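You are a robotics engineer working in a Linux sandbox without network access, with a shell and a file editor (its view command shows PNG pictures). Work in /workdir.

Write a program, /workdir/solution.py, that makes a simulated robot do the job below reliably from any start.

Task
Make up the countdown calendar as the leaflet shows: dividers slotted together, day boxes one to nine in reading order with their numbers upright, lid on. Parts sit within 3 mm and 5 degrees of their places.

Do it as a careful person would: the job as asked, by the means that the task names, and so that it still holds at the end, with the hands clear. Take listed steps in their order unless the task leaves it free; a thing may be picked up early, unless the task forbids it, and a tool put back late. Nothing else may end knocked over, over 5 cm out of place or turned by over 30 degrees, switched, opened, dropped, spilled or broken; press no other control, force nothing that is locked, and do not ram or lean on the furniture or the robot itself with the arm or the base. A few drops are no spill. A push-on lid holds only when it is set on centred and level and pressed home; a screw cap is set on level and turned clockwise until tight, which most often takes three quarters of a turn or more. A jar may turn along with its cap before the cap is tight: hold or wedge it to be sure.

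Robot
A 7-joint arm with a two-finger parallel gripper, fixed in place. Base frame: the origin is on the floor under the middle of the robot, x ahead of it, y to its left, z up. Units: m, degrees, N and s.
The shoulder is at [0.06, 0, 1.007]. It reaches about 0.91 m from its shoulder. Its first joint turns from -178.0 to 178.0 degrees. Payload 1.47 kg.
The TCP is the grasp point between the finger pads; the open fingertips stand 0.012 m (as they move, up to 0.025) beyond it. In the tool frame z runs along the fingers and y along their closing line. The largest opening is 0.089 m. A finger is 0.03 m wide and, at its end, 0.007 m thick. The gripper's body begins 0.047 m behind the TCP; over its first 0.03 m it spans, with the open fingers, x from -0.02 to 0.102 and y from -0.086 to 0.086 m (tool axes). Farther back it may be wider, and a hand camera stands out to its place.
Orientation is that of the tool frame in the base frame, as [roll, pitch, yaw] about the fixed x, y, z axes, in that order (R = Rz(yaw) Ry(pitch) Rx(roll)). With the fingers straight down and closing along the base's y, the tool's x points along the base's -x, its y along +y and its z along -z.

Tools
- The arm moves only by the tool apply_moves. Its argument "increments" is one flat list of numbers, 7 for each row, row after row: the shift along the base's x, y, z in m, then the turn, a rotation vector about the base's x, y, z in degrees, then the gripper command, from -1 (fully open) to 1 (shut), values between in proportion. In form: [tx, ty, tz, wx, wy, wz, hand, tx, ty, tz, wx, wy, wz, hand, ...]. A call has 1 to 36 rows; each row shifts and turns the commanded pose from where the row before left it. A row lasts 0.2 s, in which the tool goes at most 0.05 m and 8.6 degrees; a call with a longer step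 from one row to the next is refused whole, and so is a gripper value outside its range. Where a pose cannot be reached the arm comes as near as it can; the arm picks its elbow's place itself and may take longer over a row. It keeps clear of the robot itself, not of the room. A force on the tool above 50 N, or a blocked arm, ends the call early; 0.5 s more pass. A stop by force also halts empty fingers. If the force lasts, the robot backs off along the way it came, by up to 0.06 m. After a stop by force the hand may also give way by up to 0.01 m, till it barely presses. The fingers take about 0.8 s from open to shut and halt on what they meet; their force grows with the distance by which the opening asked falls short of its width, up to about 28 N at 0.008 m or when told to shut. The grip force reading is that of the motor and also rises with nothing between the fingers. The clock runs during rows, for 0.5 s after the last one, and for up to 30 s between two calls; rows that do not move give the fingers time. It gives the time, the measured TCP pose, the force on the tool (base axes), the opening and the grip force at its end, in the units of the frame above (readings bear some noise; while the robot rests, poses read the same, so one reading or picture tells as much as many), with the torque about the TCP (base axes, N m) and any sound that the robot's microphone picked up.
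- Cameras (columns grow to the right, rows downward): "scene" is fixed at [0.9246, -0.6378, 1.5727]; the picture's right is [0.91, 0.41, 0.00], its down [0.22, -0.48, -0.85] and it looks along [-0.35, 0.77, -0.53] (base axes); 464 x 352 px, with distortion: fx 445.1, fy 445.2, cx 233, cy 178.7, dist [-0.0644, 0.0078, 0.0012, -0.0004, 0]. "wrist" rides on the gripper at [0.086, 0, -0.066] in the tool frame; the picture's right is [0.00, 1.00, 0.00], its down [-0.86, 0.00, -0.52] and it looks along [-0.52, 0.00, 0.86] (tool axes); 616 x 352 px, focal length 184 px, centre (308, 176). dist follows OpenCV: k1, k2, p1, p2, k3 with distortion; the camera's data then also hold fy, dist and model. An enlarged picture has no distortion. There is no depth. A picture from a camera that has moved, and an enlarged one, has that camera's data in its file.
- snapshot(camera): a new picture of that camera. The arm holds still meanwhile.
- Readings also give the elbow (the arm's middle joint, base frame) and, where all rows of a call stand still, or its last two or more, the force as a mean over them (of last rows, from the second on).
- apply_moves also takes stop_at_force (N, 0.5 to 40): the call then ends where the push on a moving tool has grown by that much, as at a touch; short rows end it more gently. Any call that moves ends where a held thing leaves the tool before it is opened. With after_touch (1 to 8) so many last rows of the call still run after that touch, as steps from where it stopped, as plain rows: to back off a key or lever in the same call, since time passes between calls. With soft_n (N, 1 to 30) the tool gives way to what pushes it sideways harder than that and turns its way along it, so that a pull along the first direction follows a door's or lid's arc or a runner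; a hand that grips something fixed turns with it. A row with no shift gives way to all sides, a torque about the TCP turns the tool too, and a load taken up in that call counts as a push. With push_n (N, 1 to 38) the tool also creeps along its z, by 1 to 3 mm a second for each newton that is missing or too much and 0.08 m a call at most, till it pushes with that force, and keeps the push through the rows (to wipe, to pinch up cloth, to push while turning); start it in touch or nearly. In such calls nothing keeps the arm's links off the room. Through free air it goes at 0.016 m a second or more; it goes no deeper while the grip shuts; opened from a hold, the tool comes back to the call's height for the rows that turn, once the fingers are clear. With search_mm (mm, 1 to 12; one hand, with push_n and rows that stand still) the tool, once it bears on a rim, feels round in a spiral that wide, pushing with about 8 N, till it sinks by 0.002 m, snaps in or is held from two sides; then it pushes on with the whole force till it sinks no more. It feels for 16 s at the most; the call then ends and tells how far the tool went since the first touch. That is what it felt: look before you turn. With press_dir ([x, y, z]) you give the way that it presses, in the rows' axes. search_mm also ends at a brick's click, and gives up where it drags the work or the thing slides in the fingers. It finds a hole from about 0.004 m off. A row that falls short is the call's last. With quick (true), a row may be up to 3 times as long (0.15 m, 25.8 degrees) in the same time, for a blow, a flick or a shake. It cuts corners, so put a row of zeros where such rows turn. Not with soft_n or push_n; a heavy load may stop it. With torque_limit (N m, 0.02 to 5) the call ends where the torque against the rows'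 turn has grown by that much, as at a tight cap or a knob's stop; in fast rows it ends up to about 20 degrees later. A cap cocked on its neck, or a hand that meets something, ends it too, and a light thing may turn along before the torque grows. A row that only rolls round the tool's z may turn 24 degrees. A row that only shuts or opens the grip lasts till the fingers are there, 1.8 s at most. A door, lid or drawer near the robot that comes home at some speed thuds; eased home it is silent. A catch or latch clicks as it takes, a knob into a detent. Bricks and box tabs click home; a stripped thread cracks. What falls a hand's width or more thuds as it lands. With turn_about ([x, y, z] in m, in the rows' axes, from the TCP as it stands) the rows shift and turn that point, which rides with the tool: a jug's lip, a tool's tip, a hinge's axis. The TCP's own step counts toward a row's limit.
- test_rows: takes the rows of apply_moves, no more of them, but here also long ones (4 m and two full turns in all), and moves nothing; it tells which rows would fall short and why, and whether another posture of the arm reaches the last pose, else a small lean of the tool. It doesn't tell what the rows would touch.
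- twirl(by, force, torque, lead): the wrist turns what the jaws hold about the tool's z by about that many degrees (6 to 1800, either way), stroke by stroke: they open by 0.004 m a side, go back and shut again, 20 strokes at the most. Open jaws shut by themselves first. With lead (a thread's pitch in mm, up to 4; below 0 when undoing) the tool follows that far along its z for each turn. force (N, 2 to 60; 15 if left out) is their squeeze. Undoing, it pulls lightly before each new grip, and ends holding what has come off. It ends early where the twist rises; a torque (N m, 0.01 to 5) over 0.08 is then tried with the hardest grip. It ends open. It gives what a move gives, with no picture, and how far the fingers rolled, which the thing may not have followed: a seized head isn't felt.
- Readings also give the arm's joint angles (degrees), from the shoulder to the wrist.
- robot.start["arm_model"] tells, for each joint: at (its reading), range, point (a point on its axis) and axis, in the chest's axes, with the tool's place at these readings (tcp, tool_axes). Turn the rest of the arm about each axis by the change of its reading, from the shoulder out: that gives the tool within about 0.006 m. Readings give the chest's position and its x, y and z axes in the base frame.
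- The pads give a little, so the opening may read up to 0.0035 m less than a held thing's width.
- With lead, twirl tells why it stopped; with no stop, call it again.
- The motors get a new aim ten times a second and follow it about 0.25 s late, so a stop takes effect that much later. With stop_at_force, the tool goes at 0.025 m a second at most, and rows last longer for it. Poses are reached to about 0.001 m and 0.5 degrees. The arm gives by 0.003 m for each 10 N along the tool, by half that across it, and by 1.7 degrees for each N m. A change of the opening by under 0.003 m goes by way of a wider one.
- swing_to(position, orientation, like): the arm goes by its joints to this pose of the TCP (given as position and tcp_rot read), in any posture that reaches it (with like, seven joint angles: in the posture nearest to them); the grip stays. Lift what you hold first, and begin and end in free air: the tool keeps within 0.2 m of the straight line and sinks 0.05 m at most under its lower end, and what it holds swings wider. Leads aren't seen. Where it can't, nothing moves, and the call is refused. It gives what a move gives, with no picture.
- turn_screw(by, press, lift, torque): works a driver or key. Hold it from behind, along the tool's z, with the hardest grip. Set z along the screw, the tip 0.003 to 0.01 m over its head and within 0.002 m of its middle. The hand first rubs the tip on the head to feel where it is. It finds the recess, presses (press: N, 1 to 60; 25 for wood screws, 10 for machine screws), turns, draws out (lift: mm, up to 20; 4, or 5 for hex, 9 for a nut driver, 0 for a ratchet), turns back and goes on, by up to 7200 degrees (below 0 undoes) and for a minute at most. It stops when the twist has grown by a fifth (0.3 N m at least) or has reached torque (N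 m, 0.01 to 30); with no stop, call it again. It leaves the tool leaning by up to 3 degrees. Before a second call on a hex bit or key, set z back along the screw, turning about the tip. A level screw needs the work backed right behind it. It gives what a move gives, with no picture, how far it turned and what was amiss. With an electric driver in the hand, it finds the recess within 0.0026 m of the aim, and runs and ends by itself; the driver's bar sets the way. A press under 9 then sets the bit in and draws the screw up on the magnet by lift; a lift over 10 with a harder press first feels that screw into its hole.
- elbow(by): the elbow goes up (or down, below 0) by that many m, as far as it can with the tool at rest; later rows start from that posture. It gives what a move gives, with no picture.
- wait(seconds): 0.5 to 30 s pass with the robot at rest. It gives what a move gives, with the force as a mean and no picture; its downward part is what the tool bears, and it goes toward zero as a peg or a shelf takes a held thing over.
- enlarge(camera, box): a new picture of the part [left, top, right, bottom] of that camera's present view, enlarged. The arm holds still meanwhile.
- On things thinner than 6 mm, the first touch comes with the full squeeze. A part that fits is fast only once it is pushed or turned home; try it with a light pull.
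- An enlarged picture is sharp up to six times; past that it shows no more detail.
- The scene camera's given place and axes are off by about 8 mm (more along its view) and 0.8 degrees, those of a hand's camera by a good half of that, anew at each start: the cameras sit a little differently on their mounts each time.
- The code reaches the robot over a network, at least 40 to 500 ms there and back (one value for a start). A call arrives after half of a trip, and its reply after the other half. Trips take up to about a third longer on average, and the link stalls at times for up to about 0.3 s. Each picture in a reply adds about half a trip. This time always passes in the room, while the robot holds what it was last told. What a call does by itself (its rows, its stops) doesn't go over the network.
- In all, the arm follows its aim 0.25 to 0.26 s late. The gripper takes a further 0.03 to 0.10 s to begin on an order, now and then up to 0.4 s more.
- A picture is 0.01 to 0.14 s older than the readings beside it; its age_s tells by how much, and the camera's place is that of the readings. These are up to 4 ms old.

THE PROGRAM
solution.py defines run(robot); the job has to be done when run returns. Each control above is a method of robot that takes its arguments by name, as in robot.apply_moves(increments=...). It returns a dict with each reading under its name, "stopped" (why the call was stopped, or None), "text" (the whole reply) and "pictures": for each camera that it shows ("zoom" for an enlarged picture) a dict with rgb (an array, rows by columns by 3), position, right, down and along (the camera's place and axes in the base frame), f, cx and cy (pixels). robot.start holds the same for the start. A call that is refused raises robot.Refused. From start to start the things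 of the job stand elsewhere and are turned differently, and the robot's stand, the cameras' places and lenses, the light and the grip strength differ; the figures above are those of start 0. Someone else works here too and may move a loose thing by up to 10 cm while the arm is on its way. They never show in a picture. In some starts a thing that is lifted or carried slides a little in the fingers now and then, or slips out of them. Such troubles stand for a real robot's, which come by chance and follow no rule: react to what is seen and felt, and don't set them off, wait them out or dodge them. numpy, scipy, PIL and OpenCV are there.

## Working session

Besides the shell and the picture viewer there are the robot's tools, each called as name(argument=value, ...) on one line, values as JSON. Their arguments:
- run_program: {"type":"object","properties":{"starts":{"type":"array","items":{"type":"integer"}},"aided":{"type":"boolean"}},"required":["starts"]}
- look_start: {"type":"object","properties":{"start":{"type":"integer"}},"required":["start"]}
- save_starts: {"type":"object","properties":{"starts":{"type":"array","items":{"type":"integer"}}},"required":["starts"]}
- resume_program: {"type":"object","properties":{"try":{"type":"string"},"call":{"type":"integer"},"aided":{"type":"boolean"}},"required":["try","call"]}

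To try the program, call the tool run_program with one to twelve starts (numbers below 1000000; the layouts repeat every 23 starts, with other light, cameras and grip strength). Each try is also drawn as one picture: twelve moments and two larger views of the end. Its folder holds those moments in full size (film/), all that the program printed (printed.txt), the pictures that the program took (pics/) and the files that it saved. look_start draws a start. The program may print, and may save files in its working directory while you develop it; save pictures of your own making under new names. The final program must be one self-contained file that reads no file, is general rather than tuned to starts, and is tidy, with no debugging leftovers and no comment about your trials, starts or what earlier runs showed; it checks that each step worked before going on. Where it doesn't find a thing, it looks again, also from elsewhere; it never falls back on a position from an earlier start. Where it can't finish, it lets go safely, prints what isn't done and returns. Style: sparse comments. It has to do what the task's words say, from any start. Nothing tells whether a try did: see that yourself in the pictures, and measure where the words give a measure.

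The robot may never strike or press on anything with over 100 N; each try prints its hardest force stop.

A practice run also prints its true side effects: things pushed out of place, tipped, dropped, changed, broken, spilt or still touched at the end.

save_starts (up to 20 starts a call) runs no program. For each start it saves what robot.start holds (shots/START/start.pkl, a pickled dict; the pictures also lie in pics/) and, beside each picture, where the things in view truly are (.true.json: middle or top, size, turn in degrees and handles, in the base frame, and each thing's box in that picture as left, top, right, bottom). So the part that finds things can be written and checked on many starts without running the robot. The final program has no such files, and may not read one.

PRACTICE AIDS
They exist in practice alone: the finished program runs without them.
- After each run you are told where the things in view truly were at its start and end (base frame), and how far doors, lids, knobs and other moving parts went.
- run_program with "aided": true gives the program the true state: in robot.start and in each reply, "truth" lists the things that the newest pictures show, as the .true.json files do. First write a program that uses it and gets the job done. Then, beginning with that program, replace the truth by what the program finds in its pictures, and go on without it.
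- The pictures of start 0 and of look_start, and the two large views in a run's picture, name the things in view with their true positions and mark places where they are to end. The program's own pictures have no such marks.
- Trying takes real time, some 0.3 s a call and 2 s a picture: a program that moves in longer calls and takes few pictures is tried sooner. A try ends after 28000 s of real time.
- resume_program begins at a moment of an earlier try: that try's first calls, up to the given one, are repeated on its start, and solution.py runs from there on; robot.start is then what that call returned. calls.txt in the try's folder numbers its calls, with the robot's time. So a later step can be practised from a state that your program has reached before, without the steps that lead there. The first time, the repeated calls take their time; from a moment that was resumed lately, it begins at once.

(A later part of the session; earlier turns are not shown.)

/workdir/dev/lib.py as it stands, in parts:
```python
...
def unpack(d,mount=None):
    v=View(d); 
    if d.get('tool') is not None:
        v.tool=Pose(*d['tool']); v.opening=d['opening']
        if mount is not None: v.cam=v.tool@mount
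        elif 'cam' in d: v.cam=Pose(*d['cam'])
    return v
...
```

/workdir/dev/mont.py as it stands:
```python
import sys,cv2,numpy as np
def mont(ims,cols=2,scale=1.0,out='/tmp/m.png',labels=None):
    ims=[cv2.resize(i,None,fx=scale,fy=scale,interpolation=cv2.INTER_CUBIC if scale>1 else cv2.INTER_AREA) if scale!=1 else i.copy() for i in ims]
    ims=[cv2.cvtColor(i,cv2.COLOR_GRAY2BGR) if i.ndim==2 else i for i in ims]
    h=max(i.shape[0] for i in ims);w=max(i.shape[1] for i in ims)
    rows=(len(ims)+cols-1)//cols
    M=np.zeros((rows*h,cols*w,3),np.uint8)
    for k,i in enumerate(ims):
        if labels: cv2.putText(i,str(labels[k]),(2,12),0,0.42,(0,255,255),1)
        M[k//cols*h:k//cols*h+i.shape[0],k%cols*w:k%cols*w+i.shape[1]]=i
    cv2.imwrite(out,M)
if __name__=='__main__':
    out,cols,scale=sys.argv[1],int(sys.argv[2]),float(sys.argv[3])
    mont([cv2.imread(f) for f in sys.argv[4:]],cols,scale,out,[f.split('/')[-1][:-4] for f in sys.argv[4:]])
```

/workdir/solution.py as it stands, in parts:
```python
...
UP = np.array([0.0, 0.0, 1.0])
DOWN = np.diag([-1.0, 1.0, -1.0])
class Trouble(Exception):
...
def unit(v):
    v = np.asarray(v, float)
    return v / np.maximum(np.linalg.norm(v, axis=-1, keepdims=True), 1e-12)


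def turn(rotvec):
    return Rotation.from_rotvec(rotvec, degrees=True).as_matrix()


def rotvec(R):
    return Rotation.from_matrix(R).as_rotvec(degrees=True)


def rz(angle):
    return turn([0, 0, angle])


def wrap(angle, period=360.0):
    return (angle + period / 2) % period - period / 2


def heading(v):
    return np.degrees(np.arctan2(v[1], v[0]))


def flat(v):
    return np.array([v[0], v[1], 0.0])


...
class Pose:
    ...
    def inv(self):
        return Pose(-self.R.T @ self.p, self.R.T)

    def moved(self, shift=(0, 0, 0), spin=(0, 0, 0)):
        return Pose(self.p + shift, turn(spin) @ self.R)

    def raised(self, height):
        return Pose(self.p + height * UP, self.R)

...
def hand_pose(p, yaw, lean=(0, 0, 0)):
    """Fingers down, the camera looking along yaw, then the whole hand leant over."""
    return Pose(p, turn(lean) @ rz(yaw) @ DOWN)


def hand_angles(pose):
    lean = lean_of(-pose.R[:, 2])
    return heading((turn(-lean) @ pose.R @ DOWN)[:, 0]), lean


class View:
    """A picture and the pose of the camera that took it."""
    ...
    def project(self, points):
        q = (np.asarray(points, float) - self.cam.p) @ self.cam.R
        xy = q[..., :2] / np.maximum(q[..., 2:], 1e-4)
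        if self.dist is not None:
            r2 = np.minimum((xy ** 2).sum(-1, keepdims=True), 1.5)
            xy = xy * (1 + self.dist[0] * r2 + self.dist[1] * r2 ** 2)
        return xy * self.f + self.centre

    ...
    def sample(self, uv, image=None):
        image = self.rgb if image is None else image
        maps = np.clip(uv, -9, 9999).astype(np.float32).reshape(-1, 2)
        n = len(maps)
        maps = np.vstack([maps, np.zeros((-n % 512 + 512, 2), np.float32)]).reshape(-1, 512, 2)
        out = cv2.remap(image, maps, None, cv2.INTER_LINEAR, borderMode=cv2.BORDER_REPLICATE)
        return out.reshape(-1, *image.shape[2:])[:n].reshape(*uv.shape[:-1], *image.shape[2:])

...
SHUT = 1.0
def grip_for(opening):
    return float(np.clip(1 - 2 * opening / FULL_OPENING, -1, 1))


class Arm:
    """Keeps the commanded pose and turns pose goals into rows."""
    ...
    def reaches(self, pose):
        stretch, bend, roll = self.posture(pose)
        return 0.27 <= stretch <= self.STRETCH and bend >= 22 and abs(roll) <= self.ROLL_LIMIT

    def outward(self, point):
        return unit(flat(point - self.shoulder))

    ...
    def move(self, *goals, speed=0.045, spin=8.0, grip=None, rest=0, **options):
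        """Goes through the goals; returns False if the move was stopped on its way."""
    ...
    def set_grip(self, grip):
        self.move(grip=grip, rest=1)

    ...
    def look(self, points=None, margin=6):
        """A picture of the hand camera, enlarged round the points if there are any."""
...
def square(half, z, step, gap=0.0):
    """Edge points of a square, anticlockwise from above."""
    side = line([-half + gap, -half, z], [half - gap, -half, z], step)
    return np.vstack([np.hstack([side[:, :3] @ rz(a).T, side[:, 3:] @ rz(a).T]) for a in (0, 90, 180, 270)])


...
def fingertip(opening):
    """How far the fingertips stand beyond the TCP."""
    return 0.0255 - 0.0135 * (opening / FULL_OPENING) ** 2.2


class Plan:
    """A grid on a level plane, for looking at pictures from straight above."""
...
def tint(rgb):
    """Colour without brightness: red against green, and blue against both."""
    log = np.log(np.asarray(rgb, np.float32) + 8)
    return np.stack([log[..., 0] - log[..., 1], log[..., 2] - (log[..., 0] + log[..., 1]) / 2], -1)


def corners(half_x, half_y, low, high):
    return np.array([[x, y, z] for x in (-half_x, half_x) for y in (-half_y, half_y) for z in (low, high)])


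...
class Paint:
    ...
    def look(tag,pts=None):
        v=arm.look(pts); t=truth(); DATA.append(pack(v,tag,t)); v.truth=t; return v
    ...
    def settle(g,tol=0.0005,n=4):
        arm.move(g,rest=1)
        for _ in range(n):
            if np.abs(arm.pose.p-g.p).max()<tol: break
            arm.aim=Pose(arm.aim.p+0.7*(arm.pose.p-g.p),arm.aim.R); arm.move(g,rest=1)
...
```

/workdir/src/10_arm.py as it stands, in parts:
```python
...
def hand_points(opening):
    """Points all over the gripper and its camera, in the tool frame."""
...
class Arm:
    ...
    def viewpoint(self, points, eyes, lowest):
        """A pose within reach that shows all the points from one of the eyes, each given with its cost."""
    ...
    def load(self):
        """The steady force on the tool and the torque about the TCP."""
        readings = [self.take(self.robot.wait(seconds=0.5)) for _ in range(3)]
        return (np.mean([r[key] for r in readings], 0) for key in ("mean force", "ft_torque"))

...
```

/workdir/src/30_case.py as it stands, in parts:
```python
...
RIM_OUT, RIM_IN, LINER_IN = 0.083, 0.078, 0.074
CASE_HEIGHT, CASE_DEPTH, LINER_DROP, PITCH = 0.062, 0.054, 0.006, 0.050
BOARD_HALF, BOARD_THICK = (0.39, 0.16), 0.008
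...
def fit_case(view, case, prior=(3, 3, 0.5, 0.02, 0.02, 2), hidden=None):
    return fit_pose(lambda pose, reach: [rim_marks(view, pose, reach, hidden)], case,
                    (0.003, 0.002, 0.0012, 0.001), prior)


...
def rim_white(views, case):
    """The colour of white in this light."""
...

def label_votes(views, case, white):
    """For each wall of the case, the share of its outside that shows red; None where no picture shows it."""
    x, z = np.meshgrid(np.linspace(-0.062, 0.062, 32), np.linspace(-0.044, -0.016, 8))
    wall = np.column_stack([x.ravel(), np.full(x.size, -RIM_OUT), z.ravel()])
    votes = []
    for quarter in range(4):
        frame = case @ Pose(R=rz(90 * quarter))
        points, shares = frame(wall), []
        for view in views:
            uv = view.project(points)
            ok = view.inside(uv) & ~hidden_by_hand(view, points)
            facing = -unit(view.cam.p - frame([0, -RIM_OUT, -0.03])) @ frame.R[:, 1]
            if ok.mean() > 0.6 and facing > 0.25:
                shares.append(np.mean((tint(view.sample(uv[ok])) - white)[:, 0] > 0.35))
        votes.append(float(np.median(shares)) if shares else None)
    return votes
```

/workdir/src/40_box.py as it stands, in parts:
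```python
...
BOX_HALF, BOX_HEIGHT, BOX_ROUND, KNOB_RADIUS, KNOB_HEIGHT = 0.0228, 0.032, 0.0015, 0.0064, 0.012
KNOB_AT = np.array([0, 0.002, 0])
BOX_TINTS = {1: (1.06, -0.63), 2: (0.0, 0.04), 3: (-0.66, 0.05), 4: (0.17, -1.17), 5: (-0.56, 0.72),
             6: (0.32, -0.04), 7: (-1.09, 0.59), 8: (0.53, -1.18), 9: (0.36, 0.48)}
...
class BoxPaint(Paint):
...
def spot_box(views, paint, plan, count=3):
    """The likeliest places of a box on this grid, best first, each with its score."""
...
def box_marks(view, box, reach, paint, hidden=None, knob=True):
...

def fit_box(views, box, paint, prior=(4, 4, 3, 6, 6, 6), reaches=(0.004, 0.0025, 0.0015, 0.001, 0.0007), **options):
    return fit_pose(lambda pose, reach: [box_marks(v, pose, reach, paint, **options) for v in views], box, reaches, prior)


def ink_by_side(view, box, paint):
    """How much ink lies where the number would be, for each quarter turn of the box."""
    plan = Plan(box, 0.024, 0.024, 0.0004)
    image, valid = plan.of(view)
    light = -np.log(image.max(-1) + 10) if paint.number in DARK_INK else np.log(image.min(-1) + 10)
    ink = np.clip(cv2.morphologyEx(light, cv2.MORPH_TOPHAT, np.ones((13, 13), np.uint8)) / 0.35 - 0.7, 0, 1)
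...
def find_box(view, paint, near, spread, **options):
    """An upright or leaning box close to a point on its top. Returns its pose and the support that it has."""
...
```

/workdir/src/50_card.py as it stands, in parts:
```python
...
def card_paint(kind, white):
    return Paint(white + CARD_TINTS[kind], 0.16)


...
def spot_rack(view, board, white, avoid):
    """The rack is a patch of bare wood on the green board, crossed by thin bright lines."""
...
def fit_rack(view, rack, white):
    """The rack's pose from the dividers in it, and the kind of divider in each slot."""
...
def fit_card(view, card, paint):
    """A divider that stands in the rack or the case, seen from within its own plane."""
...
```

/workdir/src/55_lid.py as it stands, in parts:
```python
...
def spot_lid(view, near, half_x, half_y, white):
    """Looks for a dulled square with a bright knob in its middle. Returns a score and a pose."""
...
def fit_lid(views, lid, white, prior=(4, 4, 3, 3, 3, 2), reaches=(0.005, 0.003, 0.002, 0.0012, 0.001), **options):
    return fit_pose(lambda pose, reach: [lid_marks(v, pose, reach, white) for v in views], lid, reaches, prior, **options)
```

```bash
cd /workdir; cat > src/60_parts.py <<'E'


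class Setback(Exception):
    """A step went wrong in a way that a new look and a new try can mend."""


def pinch(point, yaw, lean, width):
    """The tool with its fingertips' middle at the point, leaning about the closing line with the camera's side up."""
    R = rz(yaw) @ DOWN @ turn([0, lean, 0])
    return Pose(point - fingertip(width) * R[:, 2], R)


def knob_pinch(base, yaw, lean, width):
    """A grasp of a knob that keeps the fingertips' lower corner just clear of its base."""
    aside = rz(yaw) @ [-0.006 * np.clip(lean / 25, -1, 1), 0, 0.015 * abs(np.sin(np.radians(lean)))]
    return pinch(base + aside, yaw, lean, width)


class Part:
    """A thing to be put into the case.

    seats are its right poses in the case's frame. gates are the heights above the seat at which it enters a narrow
    place, each with the way to keep to there. centre is the point that the fingers close on."""
    centre = np.zeros(3)

    def __init__(self, job):
        self.job, self.arm = job, job.arm
        self.near = None

    def gripped(self, held):
        """The pose in the tool's frame after the pads have centred and squared the part."""
        axis = held.R[:, 2]
        R = turn(np.degrees(np.cross(axis, unit(axis * [1, 0, 1])))) @ held.R
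        return Pose(held(self.centre) * [1, 0, 1] - R @ self.centre, R)


class Divider(Part):
    width, gap, standoff, hover, force = CARD_THICK, 0.016, 0.040, 0.012, 3.0
    shape = corners(CARD_HALF, CARD_THICK / 2, -CARD_HEIGHT, 0)
    gates = [(CASE_DEPTH, np.zeros(3))]
    play = np.array([0.06, 1.0])

    def __init__(self, job, kind, side):
        super().__init__(job)
        self.kind, self.paint, self.name = kind, card_paint(kind, job.white), f"{kind} divider"
        frame = Pose(R=rz(0 if kind == "brown" else 90))
        self.seats = [frame @ Pose([0, side * PITCH / 2, CARD_HEIGHT - CASE_DEPTH], rz(a)) for a in (0, 180)]
        self.blocks = [(self.seats[0].raised(-CARD_HEIGHT / 2), np.array([CARD_HALF, CARD_THICK / 2, CARD_HEIGHT / 2]))]

    def locate(self):
        rack, kinds = self.job.find_rack()
        if self.kind not in kinds:
            raise Setback(f"no {self.name} stands in the rack")
        return rack @ Pose([0, RACK_SLOTS[kinds.index(self.kind)], 0])

    def grasps(self):
        for yaw in (0, 180):
            for lean in (0, 5, 10, 15, 20, 25, 30, 35):
                for along in (0, -0.006, 0.006):
                    grasp = pinch(np.array([along, 0, -0.014]), yaw, lean, self.width)
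                    for roll in (0, -4, 4):
                        yield lean + 1500 * abs(along) + 2 * abs(roll), Pose(R=turn([roll, 0, 0])) @ grasp

    def confirm(self, pose):
        pose, support = fit_card(self.arm.look(pose(self.shape), 20), pose, self.paint)
        return pose if support > 0.5 else None

    def gripped(self, held):
        normal = held.R[:, 1] * np.sign(held.R[1, 1])
        return Pose(held.p * [1, 0, 1], turn(np.degrees(np.cross(normal, [0, 1, 0]))) @ held.R)

    def in_hand(self, held, wide):
        pose = self.arm.pose @ held
        for side in (1, -1):
            self.arm.look(pose(corners(0.008, 0.004, -0.002, 0) + [side * CARD_HALF, 0, 0]), 2)
        return held

    def seated(self, seat):
        self.arm.move(self.arm.aim.raised(0.02))
        pose, support = fit_card(self.arm.look(seat(self.shape), 20), seat, self.paint)
        return support > 0.4 and np.linalg.norm(pose.p - seat.p) < 0.003


class DayBox(Part):
    width, gap, standoff, hover, force = 2 * KNOB_RADIUS, 0.028, 0.040, 0.012, 2.5
    shape = corners(BOX_HALF, BOX_HALF, -BOX_HEIGHT, 0)
    centre = KNOB_AT + 0.006 * UP
    play = np.ones(2)

    def __init__(self, job, number):
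        super().__init__(job)
        self.paint, self.name = BoxPaint(number, job.white), f"day box {number}"
        cell = np.array([(number - 1) % 3 - 1, 1 - (number - 1) // 3, 0])
        self.seats = [Pose(PITCH * cell + (BOX_HEIGHT - CASE_DEPTH) * UP)]
        self.gates = [(CASE_DEPTH - LINER_DROP, -0.001 * cell)] * int(cell.any()) + [(CARD_HEIGHT, 0.0004 * cell)]
        self.blocks = [(self.seats[0].raised(-BOX_HEIGHT / 2), np.array([BOX_HALF, BOX_HALF, BOX_HEIGHT / 2])),
                       (self.seats[0] @ Pose(self.centre), np.array([KNOB_RADIUS, KNOB_RADIUS, KNOB_HEIGHT / 2]))]
        self.view = None

    def spot(self, views, count):
        plan = Plan(self.job.board.raised(BOX_HEIGHT - 0.004), 0.56, 0.34, 0.0025)
        return [point + 0.004 * UP for score, point in spot_box(views, self.paint, plan, count) if score > 0.12]

    def places(self):
        if self.near is not None:
            yield self.near
        yield from self.spot(self.job.overview, 3)
        yield from self.spot(self.job.look_over(), 6)

    def locate(self):
        for near in self.places():
            self.view = self.job.look_at(near + corners(0.05, 0.05, -0.02, 0), 0.18)
            if self.view is None:
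                continue
            pose, support = find_box(self.view, self.paint, near, 0.025)
            if support > 0.55 and number_by_colour(self.view, pose, self.job.white) == self.paint.number:
                return pose
        raise Setback(f"{self.name} was not found")

    def grasps(self):
        for yaw in range(0, 360, 15):
            for lean in (0, 6, 12, 18, 24, 30, 36, 42, -10, -20):
                cost = 1.5 * abs(lean) + 0.1 * abs(wrap(yaw, 90))
                yield cost, knob_pinch(KNOB_AT + 0.002 * UP, yaw, lean, self.width)

    def confirm(self, pose):
        view = self.arm.look(pose(self.shape), 20)
        alone, support = fit_box([view], pose, self.paint, (4, 4, 2, 2, 2, 4))
        both, agreement = fit_box([view, self.view], alone, self.paint, reaches=(0.0015, 0.001, 0.0007))
        return both if min(support, agreement) > 0.5 else None

    def in_hand(self, held, wide):
        tool = self.arm.pose
        view = self.arm.look((tool @ held)(self.shape), 20)
        best = (None, 0.45)
        for slide, pitch, spin in [(0, 0, 0), (4, 0, 0), (0, 12, 0), (0, -12, 0), (0, 0, 12), (0, 0, -12)]:
            start = held.moved([0, 0, slide / 1000], [0, pitch, spin])
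            pose, support = fit_box([view], tool @ self.gripped(start), self.paint, (2, 0.3, 2, 0.4, 4, 4), axes=tool.R)
            if support > best[1]:
                best = (tool.inv() @ pose, support)
            if support > 0.75:
                break
        return best[0]

    def seated(self, seat):
        view = self.arm.look(seat(self.shape), 20)
        pose, support = fit_box([view], seat, self.paint, (2, 2, 1, 1, 1, 2), (0.002, 0.0012, 0.001),
                                hidden=lambda points: points[:, 2] < seat.p[2] - 0.003)
        return support > 0.3 and np.linalg.norm(pose.p - seat.p) < 0.003


class Lid(Part):
    name = "lid"
    width, gap, standoff, hover, force = 2 * LID_KNOB_RADIUS, 0.042, 0.065, 0.05, 3.0
    shape = corners(LID_HALF, LID_HALF, -LID_THICK, 0)
    centre = 0.012 * UP
    seats = [Pose((LID_THICK - LINER_DROP) * UP, rz(a)) for a in (0, 90, 180, 270)]
    gates = [(LINER_DROP, np.zeros(3))]
    play = np.ones(2)
    blocks = []
    view = None

    def spot(self, views):
        found = [spot_lid(view, self.job.board.raised(LID_THICK), 0.5, 0.26, self.job.white) for view in views]
        return [pose.p for score, pose in sorted(found, key=lambda f: -f[0]) if score > 0.15]

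    def places(self):
        if self.near is not None:
            yield self.near
        yield from self.spot(self.job.look_over())

    def locate(self):
        for near in self.places():
            self.view = self.job.look_at(near + corners(0.11, 0.11, 0, 0), 0.26)
            if self.view is None:
                continue
            score, pose = spot_lid(self.view, Pose(near), 0.03, 0.03, self.job.white)
            pose, support = fit_lid([self.view], pose, self.job.white)
            if score > 0.2 and support > 0.4:
                return pose
        raise Setback("the lid was not found")

    def grasps(self):
        for yaw in range(15, 360, 30):
            for lean in (0, 6, 12, 18, 24, 30):
                yield 1.5 * lean + 0.1 * abs(wrap(yaw - 45, 90)), knob_pinch(0.004 * UP, yaw, lean, self.width)

    def confirm(self, pose):
        view = self.arm.look()
        alone, support = fit_lid([view], pose, self.job.white)
        both, agreement = fit_lid([view, self.view], alone, self.job.white, reaches=(0.002, 0.0012, 0.001))
        return both if min(support, agreement) > 0.35 else None

    def in_hand(self, held, wide):
        tool = self.arm.pose
        pose, support = fit_lid([wide], tool @ held, self.job.white, (1, 0.3, 1, 0.3, 1, 2), axes=tool.R)
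        return tool.inv() @ pose if support > 0.3 else held

    def seated(self, seat):
        """Presses on each corner; all four have to lie low."""
        arm = self.arm
        for corner in seat(corners(0.058, 0.058, 0, 0)[::2][[0, 1, 3, 2]]):
            touch = pinch(corner, heading(arm.outward(corner)) - 180, 0, 0)
            self.job.travel(touch.raised(0.012), self.job.case.p[2] + 0.06, grip=SHUT)
            arm.move(touch.raised(-0.004), speed=0.001, stop_at_force=5)
            if arm.pose.p[2] - touch.p[2] > 0.0025:
                return False
        return True
E
cat > src/70_job.py <<'E'


def distance_to(blocks, points):
    """The least distance from these points to any of the blocks; negative inside one."""
    least = np.inf
    for pose, half in blocks:
        q = np.abs((points - pose.p) @ pose.R) - half
        least = min(least, (np.linalg.norm(np.maximum(q, 0), axis=1) + np.minimum(q.max(1), 0)).min())
    return least


def wall_blocks():
    wall = Pose([0, (RIM_OUT + RIM_IN) / 2, -CASE_HEIGHT / 2]), np.array([RIM_OUT, (RIM_OUT - RIM_IN) / 2, CASE_HEIGHT / 2])
    liner = Pose([0, (RIM_IN + LINER_IN) / 2, -CASE_HEIGHT / 2 - LINER_DROP]), np.array([RIM_IN, 0.002, CASE_HEIGHT / 2])
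    return [(Pose(R=rz(a)) @ pose, half) for pose, half in (wall, liner) for a in (0, 90, 180, 270)]


class Job:
    def __init__(self, robot):
        self.robot, self.arm = robot, Arm(robot)
        self.board = self.case = self.rack = self.white = self.holding = None
        self.overview = []
        self.blocks = wall_blocks()

    # Moving

    @property
    def clear_height(self):
        """How high the TCP has to be to pass over everything with what it holds."""
        rim = self.board.p[2] + CASE_HEIGHT
        if self.holding is None:
            return rim + 0.045
        part, held = self.holding
        return rim + 0.014 + max(0.031, self.arm.aim.p[2] - (self.arm.aim @ held)(part.shape)[:, 2].min())

    def check_hold(self):
        if self.holding is not None and self.arm.opening < 0.5 * self.holding[0].width:
            part, held = self.holding
            self.holding = None
            part.near = flat((self.arm.pose @ held).p) + (self.board.p[2] - part.shape[:, 2].min()) * UP
            raise Setback(f"the {part.name} slipped out of the fingers")

    def go(self, goal, **options):
        arrived = self.arm.move(goal, **options)
        if not arrived:
            reason = self.arm.stopped
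            self.arm.move(rest=2)
            self.check_hold()
            raise Setback(f"a move was stopped: {reason}")
        self.check_hold()

    def travel(self, goal, height=0.0, grip=None):
        """Up, across and down."""
        arm = self.arm
        height = max(height, self.clear_height)
        pace = dict(speed=0.03, spin=6.0) if self.holding else {}
        if arm.aim.p[2] < height - 0.003:
            self.go(arm.aim.raised(height - arm.aim.p[2]), speed=0.02)
        self.go(goal.raised(max(height - goal.p[2], 0)), grip=grip, rest=1, **pace)
        if goal.p[2] < height - 0.001:
            self.go(goal, speed=0.005, stop_at_force=6)

    def look_at(self, points, distance):
        """A picture of these points from nearly straight above, or None if the arm can't get there."""
        middle = points.mean(0)
        eyes = [(0.5 * abs(slant - 12) + 200 * extra, middle + (distance + extra) * turn(slant * rz(a)[:, 0])[:, 2])
                for slant in (12, 24) for a in range(0, 360, 45) for extra in (0, 0.06)]
        pose = self.arm.viewpoint(points, eyes, self.clear_height)
        if pose is None:
            return None
        self.travel(pose, grip=SHUT)
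        return self.arm.look(points)

    # Finding the work

    def find_board(self):
        arm, start = self.arm, self.robot.start["pictures"]
        views = [View(start["scene"]), arm.view(start["wrist"])]
        level = arm.shoulder[2] - 0.26
        self.board, share = find_board(views, level, arm.shoulder)
        for swing in (-40, 0, 40, 80):
            if share > 0.25:
                return
            eye = flat(arm.shoulder) + 0.4 * rz(swing)[:, 0] + (level + 0.36) * UP
            arm.move(hand_pose(eye, swing - 180, -20 * rz(swing)[:, 1]), rest=1)
            views.append(arm.look())
            self.board, share = find_board(views, level, arm.shoulder)
        if share < 0.15:
            raise Trouble("the project board was not found")

    def look_over(self):
        """Three pictures along the board."""
        arm, board = self.arm, self.board
        R = hand_pose(board.p, board.yaw - 90, 25 * board.R[:, 0]).R
        stations = sorted((board([x, -0.02, 0.35]) for x in (-0.28, 0.28)), key=lambda p: np.linalg.norm(p - arm.aim.p))
        self.overview = []
        for eye in (stations[0], np.mean(stations, 0), stations[1]):
            pose = Pose(eye - R @ arm.mount.p, R)
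            while not arm.reaches(pose) and np.linalg.norm(flat(pose.p - arm.shoulder)) > 0.4:
                pose = pose.moved(-0.01 * arm.outward(pose.p))
            self.travel(pose, grip=SHUT)
            self.overview.append(arm.look())
        return self.overview

    def spot_case(self, heights):
        near = self.board.raised(CASE_HEIGHT)
        score, case = spot_case(self.overview[1], near, 0.17, range(0, 90, 3), heights)
        for view, x in zip(self.overview[::2], (1, -1)):
            if score < 0.09:
                below = Pose(flat(view.cam.p) + near.p[2] * UP, near.R)
                score, case = max((score, case), spot_case(view, below, 0.17, range(0, 90, 3), heights), key=lambda f: f[0])
        if score < 0.06:
            raise Setback("the case was not found")
        return case

    def calibrate(self):
        """Learns where the hand camera truly sits by looking at the case's rim with the hand turned many ways."""
        arm = self.arm
        self.board, _ = find_board(self.look_over(), self.board.p[2], arm.shoulder)
        case = self.spot_case(np.arange(-0.04, 0.041, 0.01))
        views = []
        for roll, height, lean, ahead in ((0, 0.16, 0, 0.04), (60, 0.14, -18, -0.03), (140, 0.10, 0, 0.02),
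                                          (60, 0.09, 0, 0.02), (-60, 0.14, -18, -0.03), (-140, 0.10, 0, 0.02)):
            frame = rz(heading(arm.outward(case.p)) - 180 - roll)
            pose = hand_pose(case.p + frame @ [ahead, 0, height], heading(frame[:, 0]), lean * frame[:, 1])
            while not arm.reaches(pose) and np.linalg.norm(flat(pose.p - arm.shoulder)) > 0.5:
                pose = pose.moved(-0.01 * arm.outward(pose.p))
            self.travel(pose)
            views.append(arm.look(case(corners(0.1, 0.1, 0, 0))))
        mount, case, error = calibrate(views + self.overview, arm.mount, case)
        if error > 0.4:
            raise Setback("the pictures of the case do not agree")
        arm.mount, self.case, self.white = mount, case, rim_white(views, case)
        self.board, _ = find_board(self.overview, case.p[2] - CASE_HEIGHT, arm.shoulder)

    def find_label(self):
        """Turns the case's frame so that the label is at its front."""
        arm = self.arm
        walls = [self.case @ Pose(R=rz(a)) for a in (0, 90, 180, 270)]
        shares = []
        for wall in sorted(walls, key=lambda wall: -wall.R[:, 1] @ arm.outward(wall.p)):
            points = wall(corners(RIM_OUT, 0, -CASE_HEIGHT, 0) + [0, -RIM_OUT, 0])
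            eyes = [(200 * abs(x) + 100 * z, wall([x, -RIM_OUT - y, z]))
                    for x in (0, -0.06, 0.06) for y, z in ((0.10, 0.16), (0.07, 0.18), (0.10, 0.24))]
            pose = arm.viewpoint(points, eyes, self.clear_height)
            if pose is not None:
                self.travel(pose)
                shares.append((label_share(arm.look(points), wall, self.white), wall))
                if shares[-1][0] > 0.55:
                    break
        share, wall = max(shares, key=lambda s: s[0], default=(0, None))
        if share < 0.3:
            raise Setback("the case's label was not found")
        self.case = wall

    def find_case(self):
        """Finds the case anew after it has been moved."""
        self.look_over()
        case = self.spot_case([0])
        view = self.look_at(case(corners(0.1, 0.1, 0, 0)), 0.24)
        if view is None:
            raise Setback("the case is out of reach")
        case, support = fit_case(view, spot_case(view, case, 0.02, (-3, -1, 1, 3), [0])[1])
        if support < 0.4:
            raise Setback("the case was not found")
        self.case = case
        self.find_label()

    def find_rack(self):
        for _ in range(2):
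            if self.rack is None:
                score, self.rack = max((spot_rack(view, self.board, self.white, self.case) for view in self.overview),
                                       key=lambda f: f[0])
            view = self.look_at(self.rack(corners(0.09, 0.085, 0, 0)), 0.22)
            if view is not None:
                _, rack = spot_rack(view, self.board, self.white, self.case)
                rack, kinds, worth = fit_rack(view, rack, self.white)
                if worth > 0.5:
                    self.rack = rack
                    return rack, kinds
            self.rack = None
            self.look_over()
        raise Setback("the rack with the dividers was not found")

    # Planning

    def clearance(self, tool, opening):
        points = tool(hand_points(opening))
        return min(distance_to(self.blocks, self.case.inv()(points)), points[:, 2].min() - self.board.p[2] + BOARD_THICK)

    def trespass(self, tool):
        """How far the hand reaches into the room behind the board, where the leaflet leans."""
        points = self.board.inv()(tool(hand_points(0.02)))
        return max((points[:, 1] - BOARD_HALF[1] - 0.05 - 0.5 * points[:, 2])[np.abs(points[:, 0]) < 0.35].max(initial=0), 0)

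    def can_work(self, tool, rise, opening):
        return self.arm.reaches(tool) and self.arm.reaches(tool.raised(rise)) and self.clearance(tool, opening) > 0.0015

    def seat_for(self, part, held):
        """A seat that the part can be put into as it is held, or None."""
        tools = [(seat, self.case @ seat @ held.inv()) for seat in part.seats]
        tools.sort(key=lambda t: abs(self.arm.roll(t[1])))
        return next((seat for seat, tool in tools if self.can_work(tool, 0.07, part.width + 0.007)), None)

    def choose_grasp(self, part, pose):
        options = [(cost + 0.03 * abs(self.arm.roll(pose @ grasp)), grasp) for cost, grasp in part.grasps()]
        best = (np.inf, None)
        for cost, grasp in sorted(options, key=lambda option: option[0]):
            if cost >= best[0]:
                break
            if self.can_work(pose @ grasp, 0.08, part.gap + 0.002):
                cost += 1500 * self.trespass(pose @ grasp) + 60 * (self.seat_for(part, grasp.inv()) is None)
                best = min(best, (cost, grasp), key=lambda option: option[0])
        if best[1] is None:
            raise Setback(f"the {part.name} cannot be reached where it lies")
        return best[1]

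    # Handling

    def pick(self, part):
        arm = self.arm
        pose = part.locate()
        part.near = pose.p
        grasp = self.choose_grasp(part, pose)
        self.travel((pose @ grasp).raised(part.standoff), grip=grip_for(part.gap))
        arm.settle((pose @ grasp).raised(part.standoff), 0.0015)
        pose = part.confirm(pose)
        if pose is None:
            raise Setback(f"the {part.name} is no longer where it was seen")
        goal = pose @ grasp
        above = goal.moved(0.018 * pose.R[:, 2])
        self.go(above, speed=0.005, stop_at_force=4)
        arm.settle(above)
        if not arm.move(goal, speed=0.002, stop_at_force=3) and arm.pose.p[2] > goal.p[2] + 0.003:
            raise Setback(f"the fingers met something on their way to the {part.name}")
        arm.settle(goal, 0.001)
        arm.set_grip(SHUT)
        if abs(arm.opening - part.width) > min(0.003, 0.6 * part.width):
            self.let_go(part)
            raise Setback(f"the grasp of the {part.name} failed")
        self.holding = part, part.gripped(arm.pose.inv() @ pose)
        self.go(arm.aim.moved(0.02 * unit(pose.R[:, 2] + UP)), speed=0.004, stop_at_force=12)

    def let_go(self, part):
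        self.holding = None
        self.arm.move(grip=grip_for(self.arm.opening + 0.007), rest=2)
        self.arm.move(self.arm.aim.raised(0.025), speed=0.005)

    def sight(self, part):
        """Hovers over the part's seat and measures the case and the part in the hand. Returns the seat."""
        arm = self.arm
        for _ in range(4):
            held = self.holding[1]
            seat = self.seat_for(part, held)
            if seat is None:
                return None
            hover = (self.case @ seat @ held.inv()).raised(part.hover - seat.p[2] - part.shape[:, 2].min())
            if np.linalg.norm(flat(hover.p - arm.aim.p)) > 0.01:
                self.travel(hover, hover.p[2])
            self.go(hover, speed=0.01, rest=1)
            wide = arm.look()
            case, support = fit_case(wide, self.case)
            if support < 0.4:
                self.find_case()
                continue
            self.case = case
            held = part.in_hand(held, wide)
            self.check_hold()
            if held is None:
                return None
            self.holding = part, held
            if self.seat_for(part, held) is seat:
                return seat
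        return None

    def lower(self, goal, speed, force):
        """Lowers the held part to the goal. Returns None, or the point at which it bears on something."""
        arm = self.arm
        for _ in range(4):
            if arm.move(goal, speed=speed, stop_at_force=force):
                break
            self.check_hold()
            stop = arm.aim
            arm.move(stop.raised(-0.0008), speed=0.0004, rest=1)
            push, torque = arm.load()
            self.check_hold()
            if push[2] > 1.0:
                part, held = self.holding
                depth = (arm.pose @ held)(part.shape)[:, 2].min() - arm.pose.p[2]
                torque = torque - np.cross(depth * UP, push)
                return arm.pose.p + np.cross(UP, torque) / push[2] + depth * UP
        self.check_hold()
        return None

    def insert(self, part, seat, nudge):
        """One try at lowering the part into its seat. Returns None if it got there, or else where it was caught."""
        arm = self.arm
        goal = (self.case @ seat).moved(self.case.R @ nudge) @ self.holding[1].inv()
        legs = []
        for height, way in part.gates:
            lane = goal.moved(self.case.R @ way)
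            legs += [(lane.raised(height + 0.003), 0.0015, True), (lane.raised(max(height - 0.003, 0.002)), 0.0006, False)]
        legs += [(goal.raised(0.003), 0.0015, False), (goal.raised(-0.004), 0.0007, False)]
        for pose, speed, exact in legs:
            if pose.p[2] > arm.aim.p[2] + 0.001 and not exact:
                continue
            contact = self.lower(pose, speed, part.force)
            if contact is not None:
                return None if arm.pose.p[2] < goal.p[2] + 0.002 else contact
            if exact:
                arm.settle(pose)
        return None

    def place(self, part):
        arm = self.arm
        for _ in range(4):
            seat = self.sight(part)
            if seat is None:
                break
            nudge = np.zeros(3)
            for _ in range(3):
                contact = self.insert(part, seat, nudge)
                if contact is None:
                    self.let_go(part)
                    return self.case @ seat
                side = (self.case @ seat).inv()(contact)[:2] * part.play
                side = np.where(np.abs(side) > 0.45 * np.abs(side).max(), np.sign(side), 0) * (part.play > 0.5)
                nudge = nudge - 0.0008 * seat.R @ [*side, 0]
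                self.go(arm.aim.raised(0.004), speed=0.002)
        raise Trouble(f"the {part.name} does not go into its place")

    def install(self, part):
        for _ in range(6):
            try:
                if self.holding is None:
                    self.pick(part)
                seat = self.place(part)
                part.near = seat.p
                self.go(self.arm.aim.raised(0.02))
                if part.seated(seat):
                    self.blocks += part.blocks
                    return
            except Setback as setback:
                print(setback)
        raise Trouble(f"the {part.name} could not be put in its place")

    def prepare(self):
        self.find_board()
        for step in (self.calibrate, self.find_label):
            for tries_left in (2, 1, 0):
                try:
                    step()
                    break
                except Setback as setback:
                    if not tries_left:
                        raise Trouble(setback)


def run(robot):
    job = Job(robot)
    job.prepare()
    parts = [Divider(job, kind, side) for kind in ("brown", "grey") for side in (1, -1)]
    parts += [DayBox(job, number) for number in range(1, 10)] + [Lid(job)]
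    for part in parts:
        job.install(part)
    job.go(job.arm.aim.raised(0.12))
E
python3 - <<'E'
s=open('src/30_case.py').read()
a=s.index('def label_votes')
s=s[:a]+'''def label_share(view, case, white):
    """The share of the case's front wall that shows red."""
    x, z = np.meshgrid(np.linspace(-0.062, 0.062, 32), np.linspace(-0.044, -0.016, 8))
    points = case(np.column_stack([x.ravel(), np.full(x.size, -RIM_OUT), z.ravel()]))
    colour = tint(view.sample(view.project(points))) - white
    return float(np.mean((colour[:, 0] > 0.4) & (colour[:, 0] > -0.9 * colour[:, 1])))
'''
open('src/30_case.py','w').write(s)
s=open('src/40_box.py').read()
s=s.replace('''def fit_box(views, box, paint, prior=(4, 4, 3, 6, 6, 6), reaches=(0.004, 0.0025, 0.0015, 0.001, 0.0007), **options):
    return fit_pose(lambda pose, reach: [box_marks(v, pose, reach, paint, **options) for v in views], box, reaches, prior)''','''def fit_box(views, box, paint, prior=(4, 4, 3, 6, 6, 6), reaches=(0.004, 0.0025, 0.0015, 0.001, 0.0007),
            axes=np.eye(3), **options):
    return fit_pose(lambda pose, reach: [box_marks(view, pose, reach, paint, **options) for view in views],
                    box, reaches, prior, axes)


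def number_by_colour(view, box, white):
    colours = view.sample(view.project(box(square(0.016, 0, 0.002)[:, :3])))
    return max(BOX_TINTS, key=lambda number: np.median(BoxPaint(number, white)(colours)))''')
open('src/40_box.py','w').write(s)
s=open('src/60_parts.py').read()
s=s.replace("play = np.array([0.06, 1.0])","play = np.array([1.0, 0.0])")
open('src/60_parts.py','w').write(s)
E
cat > dev/harness.py <<'E'


import pickle,time,traceback
_DATA=[];_OUT=None;_CTX=['start'];_JOB=[None];_TRUTH=[None]
def _f(x):
    if isinstance(x,Pose): return 'P(%.1f %.1f %.1f y%.1f t%.1f)'%(*x.p*1e3,x.yaw if x.R[2,2]>0 else hand_angles(x)[0],min(x.tilt,180-x.tilt))
    if isinstance(x,np.ndarray): return '['+' '.join('%.1f'%v for v in x.ravel()[:8]*1e3)+']'
    if isinstance(x,(float,np.floating)): return '%.3g'%x
    if isinstance(x,(tuple,list)): return '('+' '.join(_f(v) for v in x)+')'
    if isinstance(x,View): return 'V%d'%getattr(x,'n',-1)
    if isinstance(x,Part): return x.name
    return str(x)
def _log(*a): print(*[_f(x) for x in a],file=_OUT,flush=True)
def _near(p,name):
    T=[t for t in (_TRUTH[0] or []) if t['name'].split()[-1]==name]
    if not T: return None
    return min(T,key=lambda t:np.linalg.norm(np.array(t['centre'])-p))
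def _vs(part,pose):
    if pose is None or not _TRUTH[0]: return ''
    name,dz,per={'Divider':('divider',-.017,180),'DayBox':('box',-.0098,360),'Lid':('lid',.0075,90)}[type(part).__name__]
    c=pose([0,0,dz]); t=_near(c,name)
    return 'no truth' if t is None else 'ERR %s yaw %.1f tilt %.1f/%s'%(_f(c-np.array(t['centre'])),wrap(pose.yaw-t['yaw'],per),pose.tilt,t['tilt'])
def _wrap(cls,name,show=None):
    f=getattr(cls,name)
    def g(self,*a,**k):
        _CTX.append(name); t0=time.process_time()
        try: r=f(self,*a,**k)
        except Exception as e:
            if not getattr(e,'seen',0): _log(' '*len(_CTX)+name,'RAISED',repr(e)[:200]); e.seen=1
            raise
        finally: _CTX.pop()
        if show:
            s=show(self,r,*a)
            if s is not None: _log(' '*len(_CTX)+name,*s,*(['cpu%.0f'%(time.process_time()-t0)] if time.process_time()-t0>8 else []))
        return r
    setattr(cls,name,g)
class _Spy:
    def __init__(s,r): s._r=r; s.start=r.start; s.n=0
    def __getattr__(s,n):
        f=getattr(s._r,n)
        def g(**k):
            r=f(**k); s.n+=1
            if r.get('truth') is not None and n in('snapshot','enlarge'): _TRUTH[0]=r['truth']
            st=r.get('stopped')
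            if st and 'changed by as much' not in st: _log('   !!',s.n,st[:200],'open',r.get('opening'))
            for line in r['text'].split('\n'):
                if any(w in line for w in('sound','heard','click','thud','crack')): _log('   ~~',s.n,line[:150])
            return r
        return g
_look=Arm.look
def _look2(self,*a,**k):
    v=_look(self,*a,**k); v.n=len(_DATA); j=_JOB[0]
    ok,buf=cv2.imencode('.png',v.rgb.astype(np.uint8))
    _DATA.append(dict(tag='/'.join(_CTX[1:]),png=buf,f=v.f[0],cx=v.centre[0]+.5,cy=v.centre[1]+.5,position=v.told.p,right=v.told.R[:,0],down=v.told.R[:,1],along=v.told.R[:,2],cam=(v.cam.p,v.cam.R),truth=_TRUTH[0],tool=(v.tool.p,v.tool.R),opening=v.opening,
        info=dict(call=self.robot.n,part=_PART[0],white=j.white,case=j.case and (j.case.p,j.case.R),board=j.board and (j.board.p,j.board.R),held=j.holding and (j.holding[1].p,j.holding[1].R))))
    return v
Arm.look=_look2
_PART=[None]
_inst=Job.install
def _inst2(self,part,*a):
    _PART[0]=part.name; _log('==',part.name,'call',self.robot.n,'view',len(_DATA)); return _inst(self,part,*a)
Job.install=_inst2
_SUP=[]
_fp=fit_pose
def fit_pose(*a,**k):
    r=_fp(*a,**k); _SUP.append(r[1]); return r
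def _sup(n): return 'sup '+' '.join('%.2f'%s for s in _SUP[-n:])+' V%d'%(len(_DATA)-1)
_ls=label_share
def label_share(*a):
    r=_ls(*a); _log('  label',r); return r
_wrap(Job,'calibrate',lambda s,r:(s.case,'mount',s.arm.mount.p,'white',s.white,'board',s.board))
_wrap(Job,'find_label',lambda s,r:(s.case,))
_wrap(Job,'find_case',lambda s,r:(s.case,))
_wrap(Job,'look_over',lambda s,r:('V%d'%(len(_DATA)-1),))
_wrap(Job,'find_rack',lambda s,r:r)
_wrap(Job,'choose_grasp',lambda s,r,part,pose:(r,))
_wrap(Job,'pick',lambda s,r,part:(s.holding[1].inv(),'open',s.arm.opening*1e3))
_wrap(Job,'sight')
_wrap(Job,'lower',lambda s,r,goal,*a:None if r is None else ('bears at',s.case.inv()(r),'part',s.case.inv()@s.arm.pose@s.holding[1],'F',s.arm.reading['mean force']))
_wrap(Job,'insert',lambda s,r,part,seat,nudge:('in' if r is None else 'CAUGHT','nudge',nudge,'off seat',(s.case@seat).inv()@s.arm.pose@s.holding[1]))
for _c in (Divider,DayBox,Lid):
    _wrap(_c,'locate',lambda s,r:(r,_vs(s,r),_sup(1)))
    _wrap(_c,'confirm',lambda s,r,p:(r,_vs(s,r),_sup(2)))
    _wrap(_c,'in_hand',lambda s,r,held,*a:(None,_sup(1)) if r is None else ('change',r.p-held.p,rotvec(r.R@held.R.T)/1e3,_vs(s,s.arm.pose@r),_sup(2)))
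    _wrap(_c,'seated',lambda s,r,seat:(r,_vs(s,seat),_sup(1)))
_init=Job.__init__
def _init2(self,robot): _JOB[0]=self; _init(self,robot)
Job.__init__=_init2
_run=run
def run(robot):
    global _OUT
    _OUT=open('log.txt','w'); t0=time.time()
    try: _run(_Spy(robot))
    except Exception: _log(traceback.format_exc()); raise
    finally:
        _log('END calls',_JOB[0].robot.n,'views',len(_DATA),'cpu',time.process_time())
        pickle.dump(_DATA,open('views.pkl','wb'))
E
sed -i "s/    v=View(d); /    if 'png' in d: d['rgb']=cv2.imdecode(d['png'],1)\n    v=View(d)/" dev/lib.py
cat > dev/build.sh <<'E'
cd /workdir; cat src/*.py dev/harness.py $1 > solution.py; python3 -c "import ast;ast.parse(open('/workdir/solution.py').read())"
E
sh dev/build.sh
```

```text
(no output)
```

run_program(starts=[17], aided=true)

```text
start 17: the program crashed; ended at 611 s after 313 calls; force stops 0; side effects: calendar divider1 is still touched; picture: runs/014_start17/film.png
truly, at the start (base frame, m): calendar case middle [0.534, 0.209, 0.779], turned -45.0 degrees; divider middle [0.4, 0.378, 0.771], turned -45.0 degrees; divider middle [0.456, 0.435, 0.771], turned -45.0 degrees; divider middle [0.371, 0.35, 0.771], turned -45.0 degrees; divider middle [0.428, 0.407, 0.771], turned -45.0 degrees; day box middle [0.389, 0.089, 0.769], turned -97.0 degrees; day box middle [0.364, 0.518, 0.77], turned 178.0 degrees; day box middle [0.733, 0.197, 0.77], turned 33.0 degrees; day box middle [0.571, 0.391, 0.768], turned -117.0 degrees; day box middle [0.686, -0.184, 0.77], turned 66.0 degrees; day box middle [0.679, 0.274, 0.769], turned 34.0 degrees; day box middle [0.212, 0.407, 0.77], turned -92.0 degrees; day box middle [0.465, 0.044, 0.77], turned -36.0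 degrees; day box middle [0.247, 0.508, 0.767], turned -91.0 degrees; calendar lid middle [0.798, 0.038, 0.76], turned 149.0 degrees; card stand middle [0.414, 0.392, 0.758], turned -45.0 degrees
truly, at the end (base frame, m): calendar case middle [0.53, 0.206, 0.779], turned -45.0 degrees; divider middle [0.548, 0.224, 0.773], turned 135.0 degrees; divider middle [0.513, 0.188, 0.775], turned 135.0 degrees; divider middle [0.371, 0.35, 0.771], turned -45.0 degrees; day box middle [0.389, 0.089, 0.769], turned -97.0 degrees; day box middle [0.733, 0.197, 0.77], turned 33.0 degrees; day box middle [0.571, 0.391, 0.768], turned -117.0 degrees; day box middle [0.686, -0.184, 0.77], turned 66.0 degrees; day box middle [0.679, 0.274, 0.769], turned 34.0 degrees; day box middle [0.465, 0.044, 0.77], turned -36.0 degrees; calendar lid middle [0.798, 0.038, 0.76], turned 149.0 degrees; project board middle [0.52, 0.194, 0.744], turned -45.0 degrees; card stand middle [0.414, 0.392, 0.758], turned -45.0 degrees; leaflet middle [0.736, 0.49, 0.873], turned -32.0 degrees
Traceback (most recent call last):
  File "solution.py", line 1608, in run
    try: _run(_Spy(robot))
         ~~~~^^^^^^^^^^^^^
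  File "solution.py", line 1514, in run
    job.install(part)
    ~~~~~~~~~~~^^^^^^
  File "solution.py", line 1576, in _inst2
    _PART[0]=part.name; _log('==',part.name,'call',self.robot.n,'view',len(_DATA)); return _inst(self,part,*a)
                                                                                           ~~~~~^^^^^^^^^^^^^^
  File "solution.py", line 1486, in install
    seat = self.place(part)
  File "solution.py", line 1479, in place
    raise Trouble(f"the {part.name} does not go into its place")
<run_path>.Trouble: the brown divider does not go into its place
```

```bash
cd /workdir; cat $(ls -d runs/* | tail -1)/log.txt | cut -c1-200 | head -120
```

```text
  look_over V2
 calibrate P(533.7 208.6 809.7 y-45.0 t0.0) mount [81.6 0.2 -64.6] white [123.1 -243.9] board P(520.4 200.6 747.7 y-44.0 t0.0)
  label 0.91
 find_label P(533.7 208.6 809.7 y-45.0 t0.0)
== brown divider call 21 view 10
   find_rack P(413.6 392.8 787.7 y-45.0 t0.0) (grey brown grey brown)
  locate P(399.4 378.7 787.7 y-45.0 t0.0) ERR [-0.6 0.7 -0.3] yaw -0.0 tilt 0.0/0 sup 0.84 V10
  choose_grasp P(0.0 0.0 11.5 y0.0 t0.0)
  confirm P(399.4 378.4 787.7 y-45.0 t0.0) ERR [-0.6 0.4 -0.3] yaw -0.0 tilt 0.0/0 sup 0.98 0.98 V11
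 pick P(-0.2 -0.0 11.6 y0.0 t0.0) open 2
  in_hand change [0.0 0.0 0.0] [0.0 0.0 0.0] ERR [0.1 0.1 -0.4] yaw 0.0 tilt 0.2/0 sup 0.98 0.90 V14
  lower bears at [61.2 51.8 -54.3] part P(0.3 25.6 -20.3 y-180.0 t0.2) F (-2.78 -1.2 2.81)
 insert in nudge [0.0 0.0 0.0] off seat P(-0.3 -0.6 -0.3 y0.0 t0.2)
 seated True ERR [-0.5 -0.8 -0.1] yaw -0.0 tilt 0.0/0 sup 0.97 V15
== brown divider call 75 view 16
   find_rack P(413.9 392.5 787.7 y-45.0 t0.0) (grey None grey brown)
  locate P(456.3 434.9 787.7 y-45.0 t0.0) ERR [0.3 -0.1 -0.3] yaw -0.0 tilt 0.0/0 sup 0.97 V16
  choose_grasp P(0.0 0.0 11.5 y0.0 t0.0)
  confirm P(455.4 435.4 787.7 y-45.0 t0.0) ERR [-0.6 0.4 -0.3] yaw 0.0 tilt 0.0/0 sup 0.94 0.94 V17
 pick P(-0.1 0.0 11.7 y-0.0 t0.3) open 1.9
  in_hand change [0.0 0.0 0.0] [0.0 0.0 0.0] ERR [0.1 -0.4 5.3] yaw 0.1 tilt 0.5/0 sup 0.94 0.89 V20
  lower bears at [-5.2 -41.1 -49.1] part P(-0.0 -25.2 -14.7 y179.8 t0.3) F (0.9 0.2 3.32)
 insert CAUGHT nudge [0.0 0.0 0.0] off seat P(0.0 0.2 5.3 y-0.2 t0.3)
  lower bears at [-67.0 -28.8 -48.8] part P(1.7 -25.3 -14.6 y-179.8 t0.2) F (-0.97 1.49 2.34)
 insert CAUGHT nudge [0.8 -0.0 0.0] off seat P(-1.7 0.3 5.4 y0.2 t0.2)
  lower bears at [-14.4 -29.1 -49.1] part P(1.1 -25.4 -14.8 y-179.9 t0.4) F (0.98 -0.6 2.99)
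 insert CAUGHT nudge [1.6 -0.0 0.0] off seat P(-1.1 0.4 5.2 y0.1 t0.4)
  in_hand change [0.0 0.0 0.0] [0.0 0.0 0.0] ERR [0.1 -1.2 5.7] yaw 0.1 tilt 0.2/0 sup 0.89 0.91 V23
  lower bears at [-45.6 -69.8 -32.8] part P(-0.2 -25.8 1.4 y-179.9 t0.2) F (2.2 0.83 0.95)
 insert CAUGHT nudge [0.0 0.0 0.0] off seat P(0.2 0.8 21.4 y0.1 t0.2)
  lower bears at [-76.4 -6.7 -48.6] part P(0.1 -24.7 -14.5 y180.0 t0.1) F (-0.11 -1.35 2.65)
 insert CAUGHT nudge [0.8 -0.0 0.0] off seat P(-0.1 -0.3 5.5 y-0.0 t0.1)
  lower bears at [-13.8 -26.6 -48.8] part P(1.9 -26.0 -14.8 y-179.9 t0.1) F (-0.83 0.54 2.51)
 insert CAUGHT nudge [1.6 -0.0 0.0] off seat P(-1.9 1.0 5.2 y0.1 t0.1)
  in_hand change [0.0 0.0 0.0] [0.0 0.0 0.0] ERR [0.7 -1.1 5.0] yaw 0.1 tilt 0.2/0 sup 0.91 0.91 V26
  lower bears at [28.2 -16.7 -49.1] part P(0.4 -24.0 -14.8 y179.8 t0.2) F (-1.65 -1.1 2.92)
 insert CAUGHT nudge [0.0 0.0 0.0] off seat P(-0.4 -1.0 5.2 y-0.2 t0.2)
  lower bears at [-52.3 -8.5 -49.0] part P(-0.6 -24.1 -14.9 y-179.8 t0.2) F (-0.12 -1.11 2.29)
 insert CAUGHT nudge [-0.8 0.0 0.0] off seat P(0.6 -0.9 5.1 y0.2 t0.2)
  lower bears at [-49.0 -29.0 -49.1] part P(-1.4 -24.6 -15.0 y-179.8 t0.2) F (0.82 -1.08 2.7)
 insert CAUGHT nudge [0.0 0.0 0.0] off seat P(1.4 -0.4 5.0 y0.2 t0.2)
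  in_hand change [0.0 0.0 0.0] [0.0 0.0 0.0] ERR [0.7 -0.8 4.9] yaw -0.3 tilt 0.0/0 sup 0.91 0.91 V29
  lower bears at [-71.7 -25.3 -48.8] part P(-0.2 -24.4 -14.7 y-179.9 t0.1) F (-0.08 0.02 2.76)
 insert CAUGHT nudge [0.0 0.0 0.0] off seat P(0.2 -0.6 5.3 y0.1 t0.1)
  lower bears at [-22.1 -28.5 -49.0] part P(0.7 -25.2 -15.0 y-180.0 t0.0) F (0.31 0 2.32)
 insert CAUGHT nudge [0.8 -0.0 0.0] off seat P(-0.7 0.2 5.0 y0.0 t0.0)
  lower bears at [7.5 -8.6 -48.8] part P(2.4 -24.3 -14.8 y-180.0 t0.1) F (-2.29 -0.64 2.81)
 insert CAUGHT nudge [1.6 -0.0 0.0] off seat P(-2.4 -0.7 5.2 y0.0 t0.1)
Traceback (most recent call last):
  File "solution.py", line 1608, in run
    try: _run(_Spy(robot))
         ~~~~^^^^^^^^^^^^^
  File "solution.py", line 1514, in run
    job.install(part)
    ~~~~~~~~~~~^^^^^^
  File "solution.py", line 1576, in _inst2
    _PART[0]=part.name; _log('==',part.name,'call',self.robot.n,'view',len(_DATA)); return _inst(self,part,*a)
                                                                                           ~~~~~^^^^^^^^^^^^^^
  File "solution.py", line 1486, in install
    seat = self.place(part)
  File "solution.py", line 1479, in place
    raise Trouble(f"the {part.name} does not go into its place")
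<run_path>.Trouble: the brown divider does not go into its place

END calls 313 views 30 cpu 18
```

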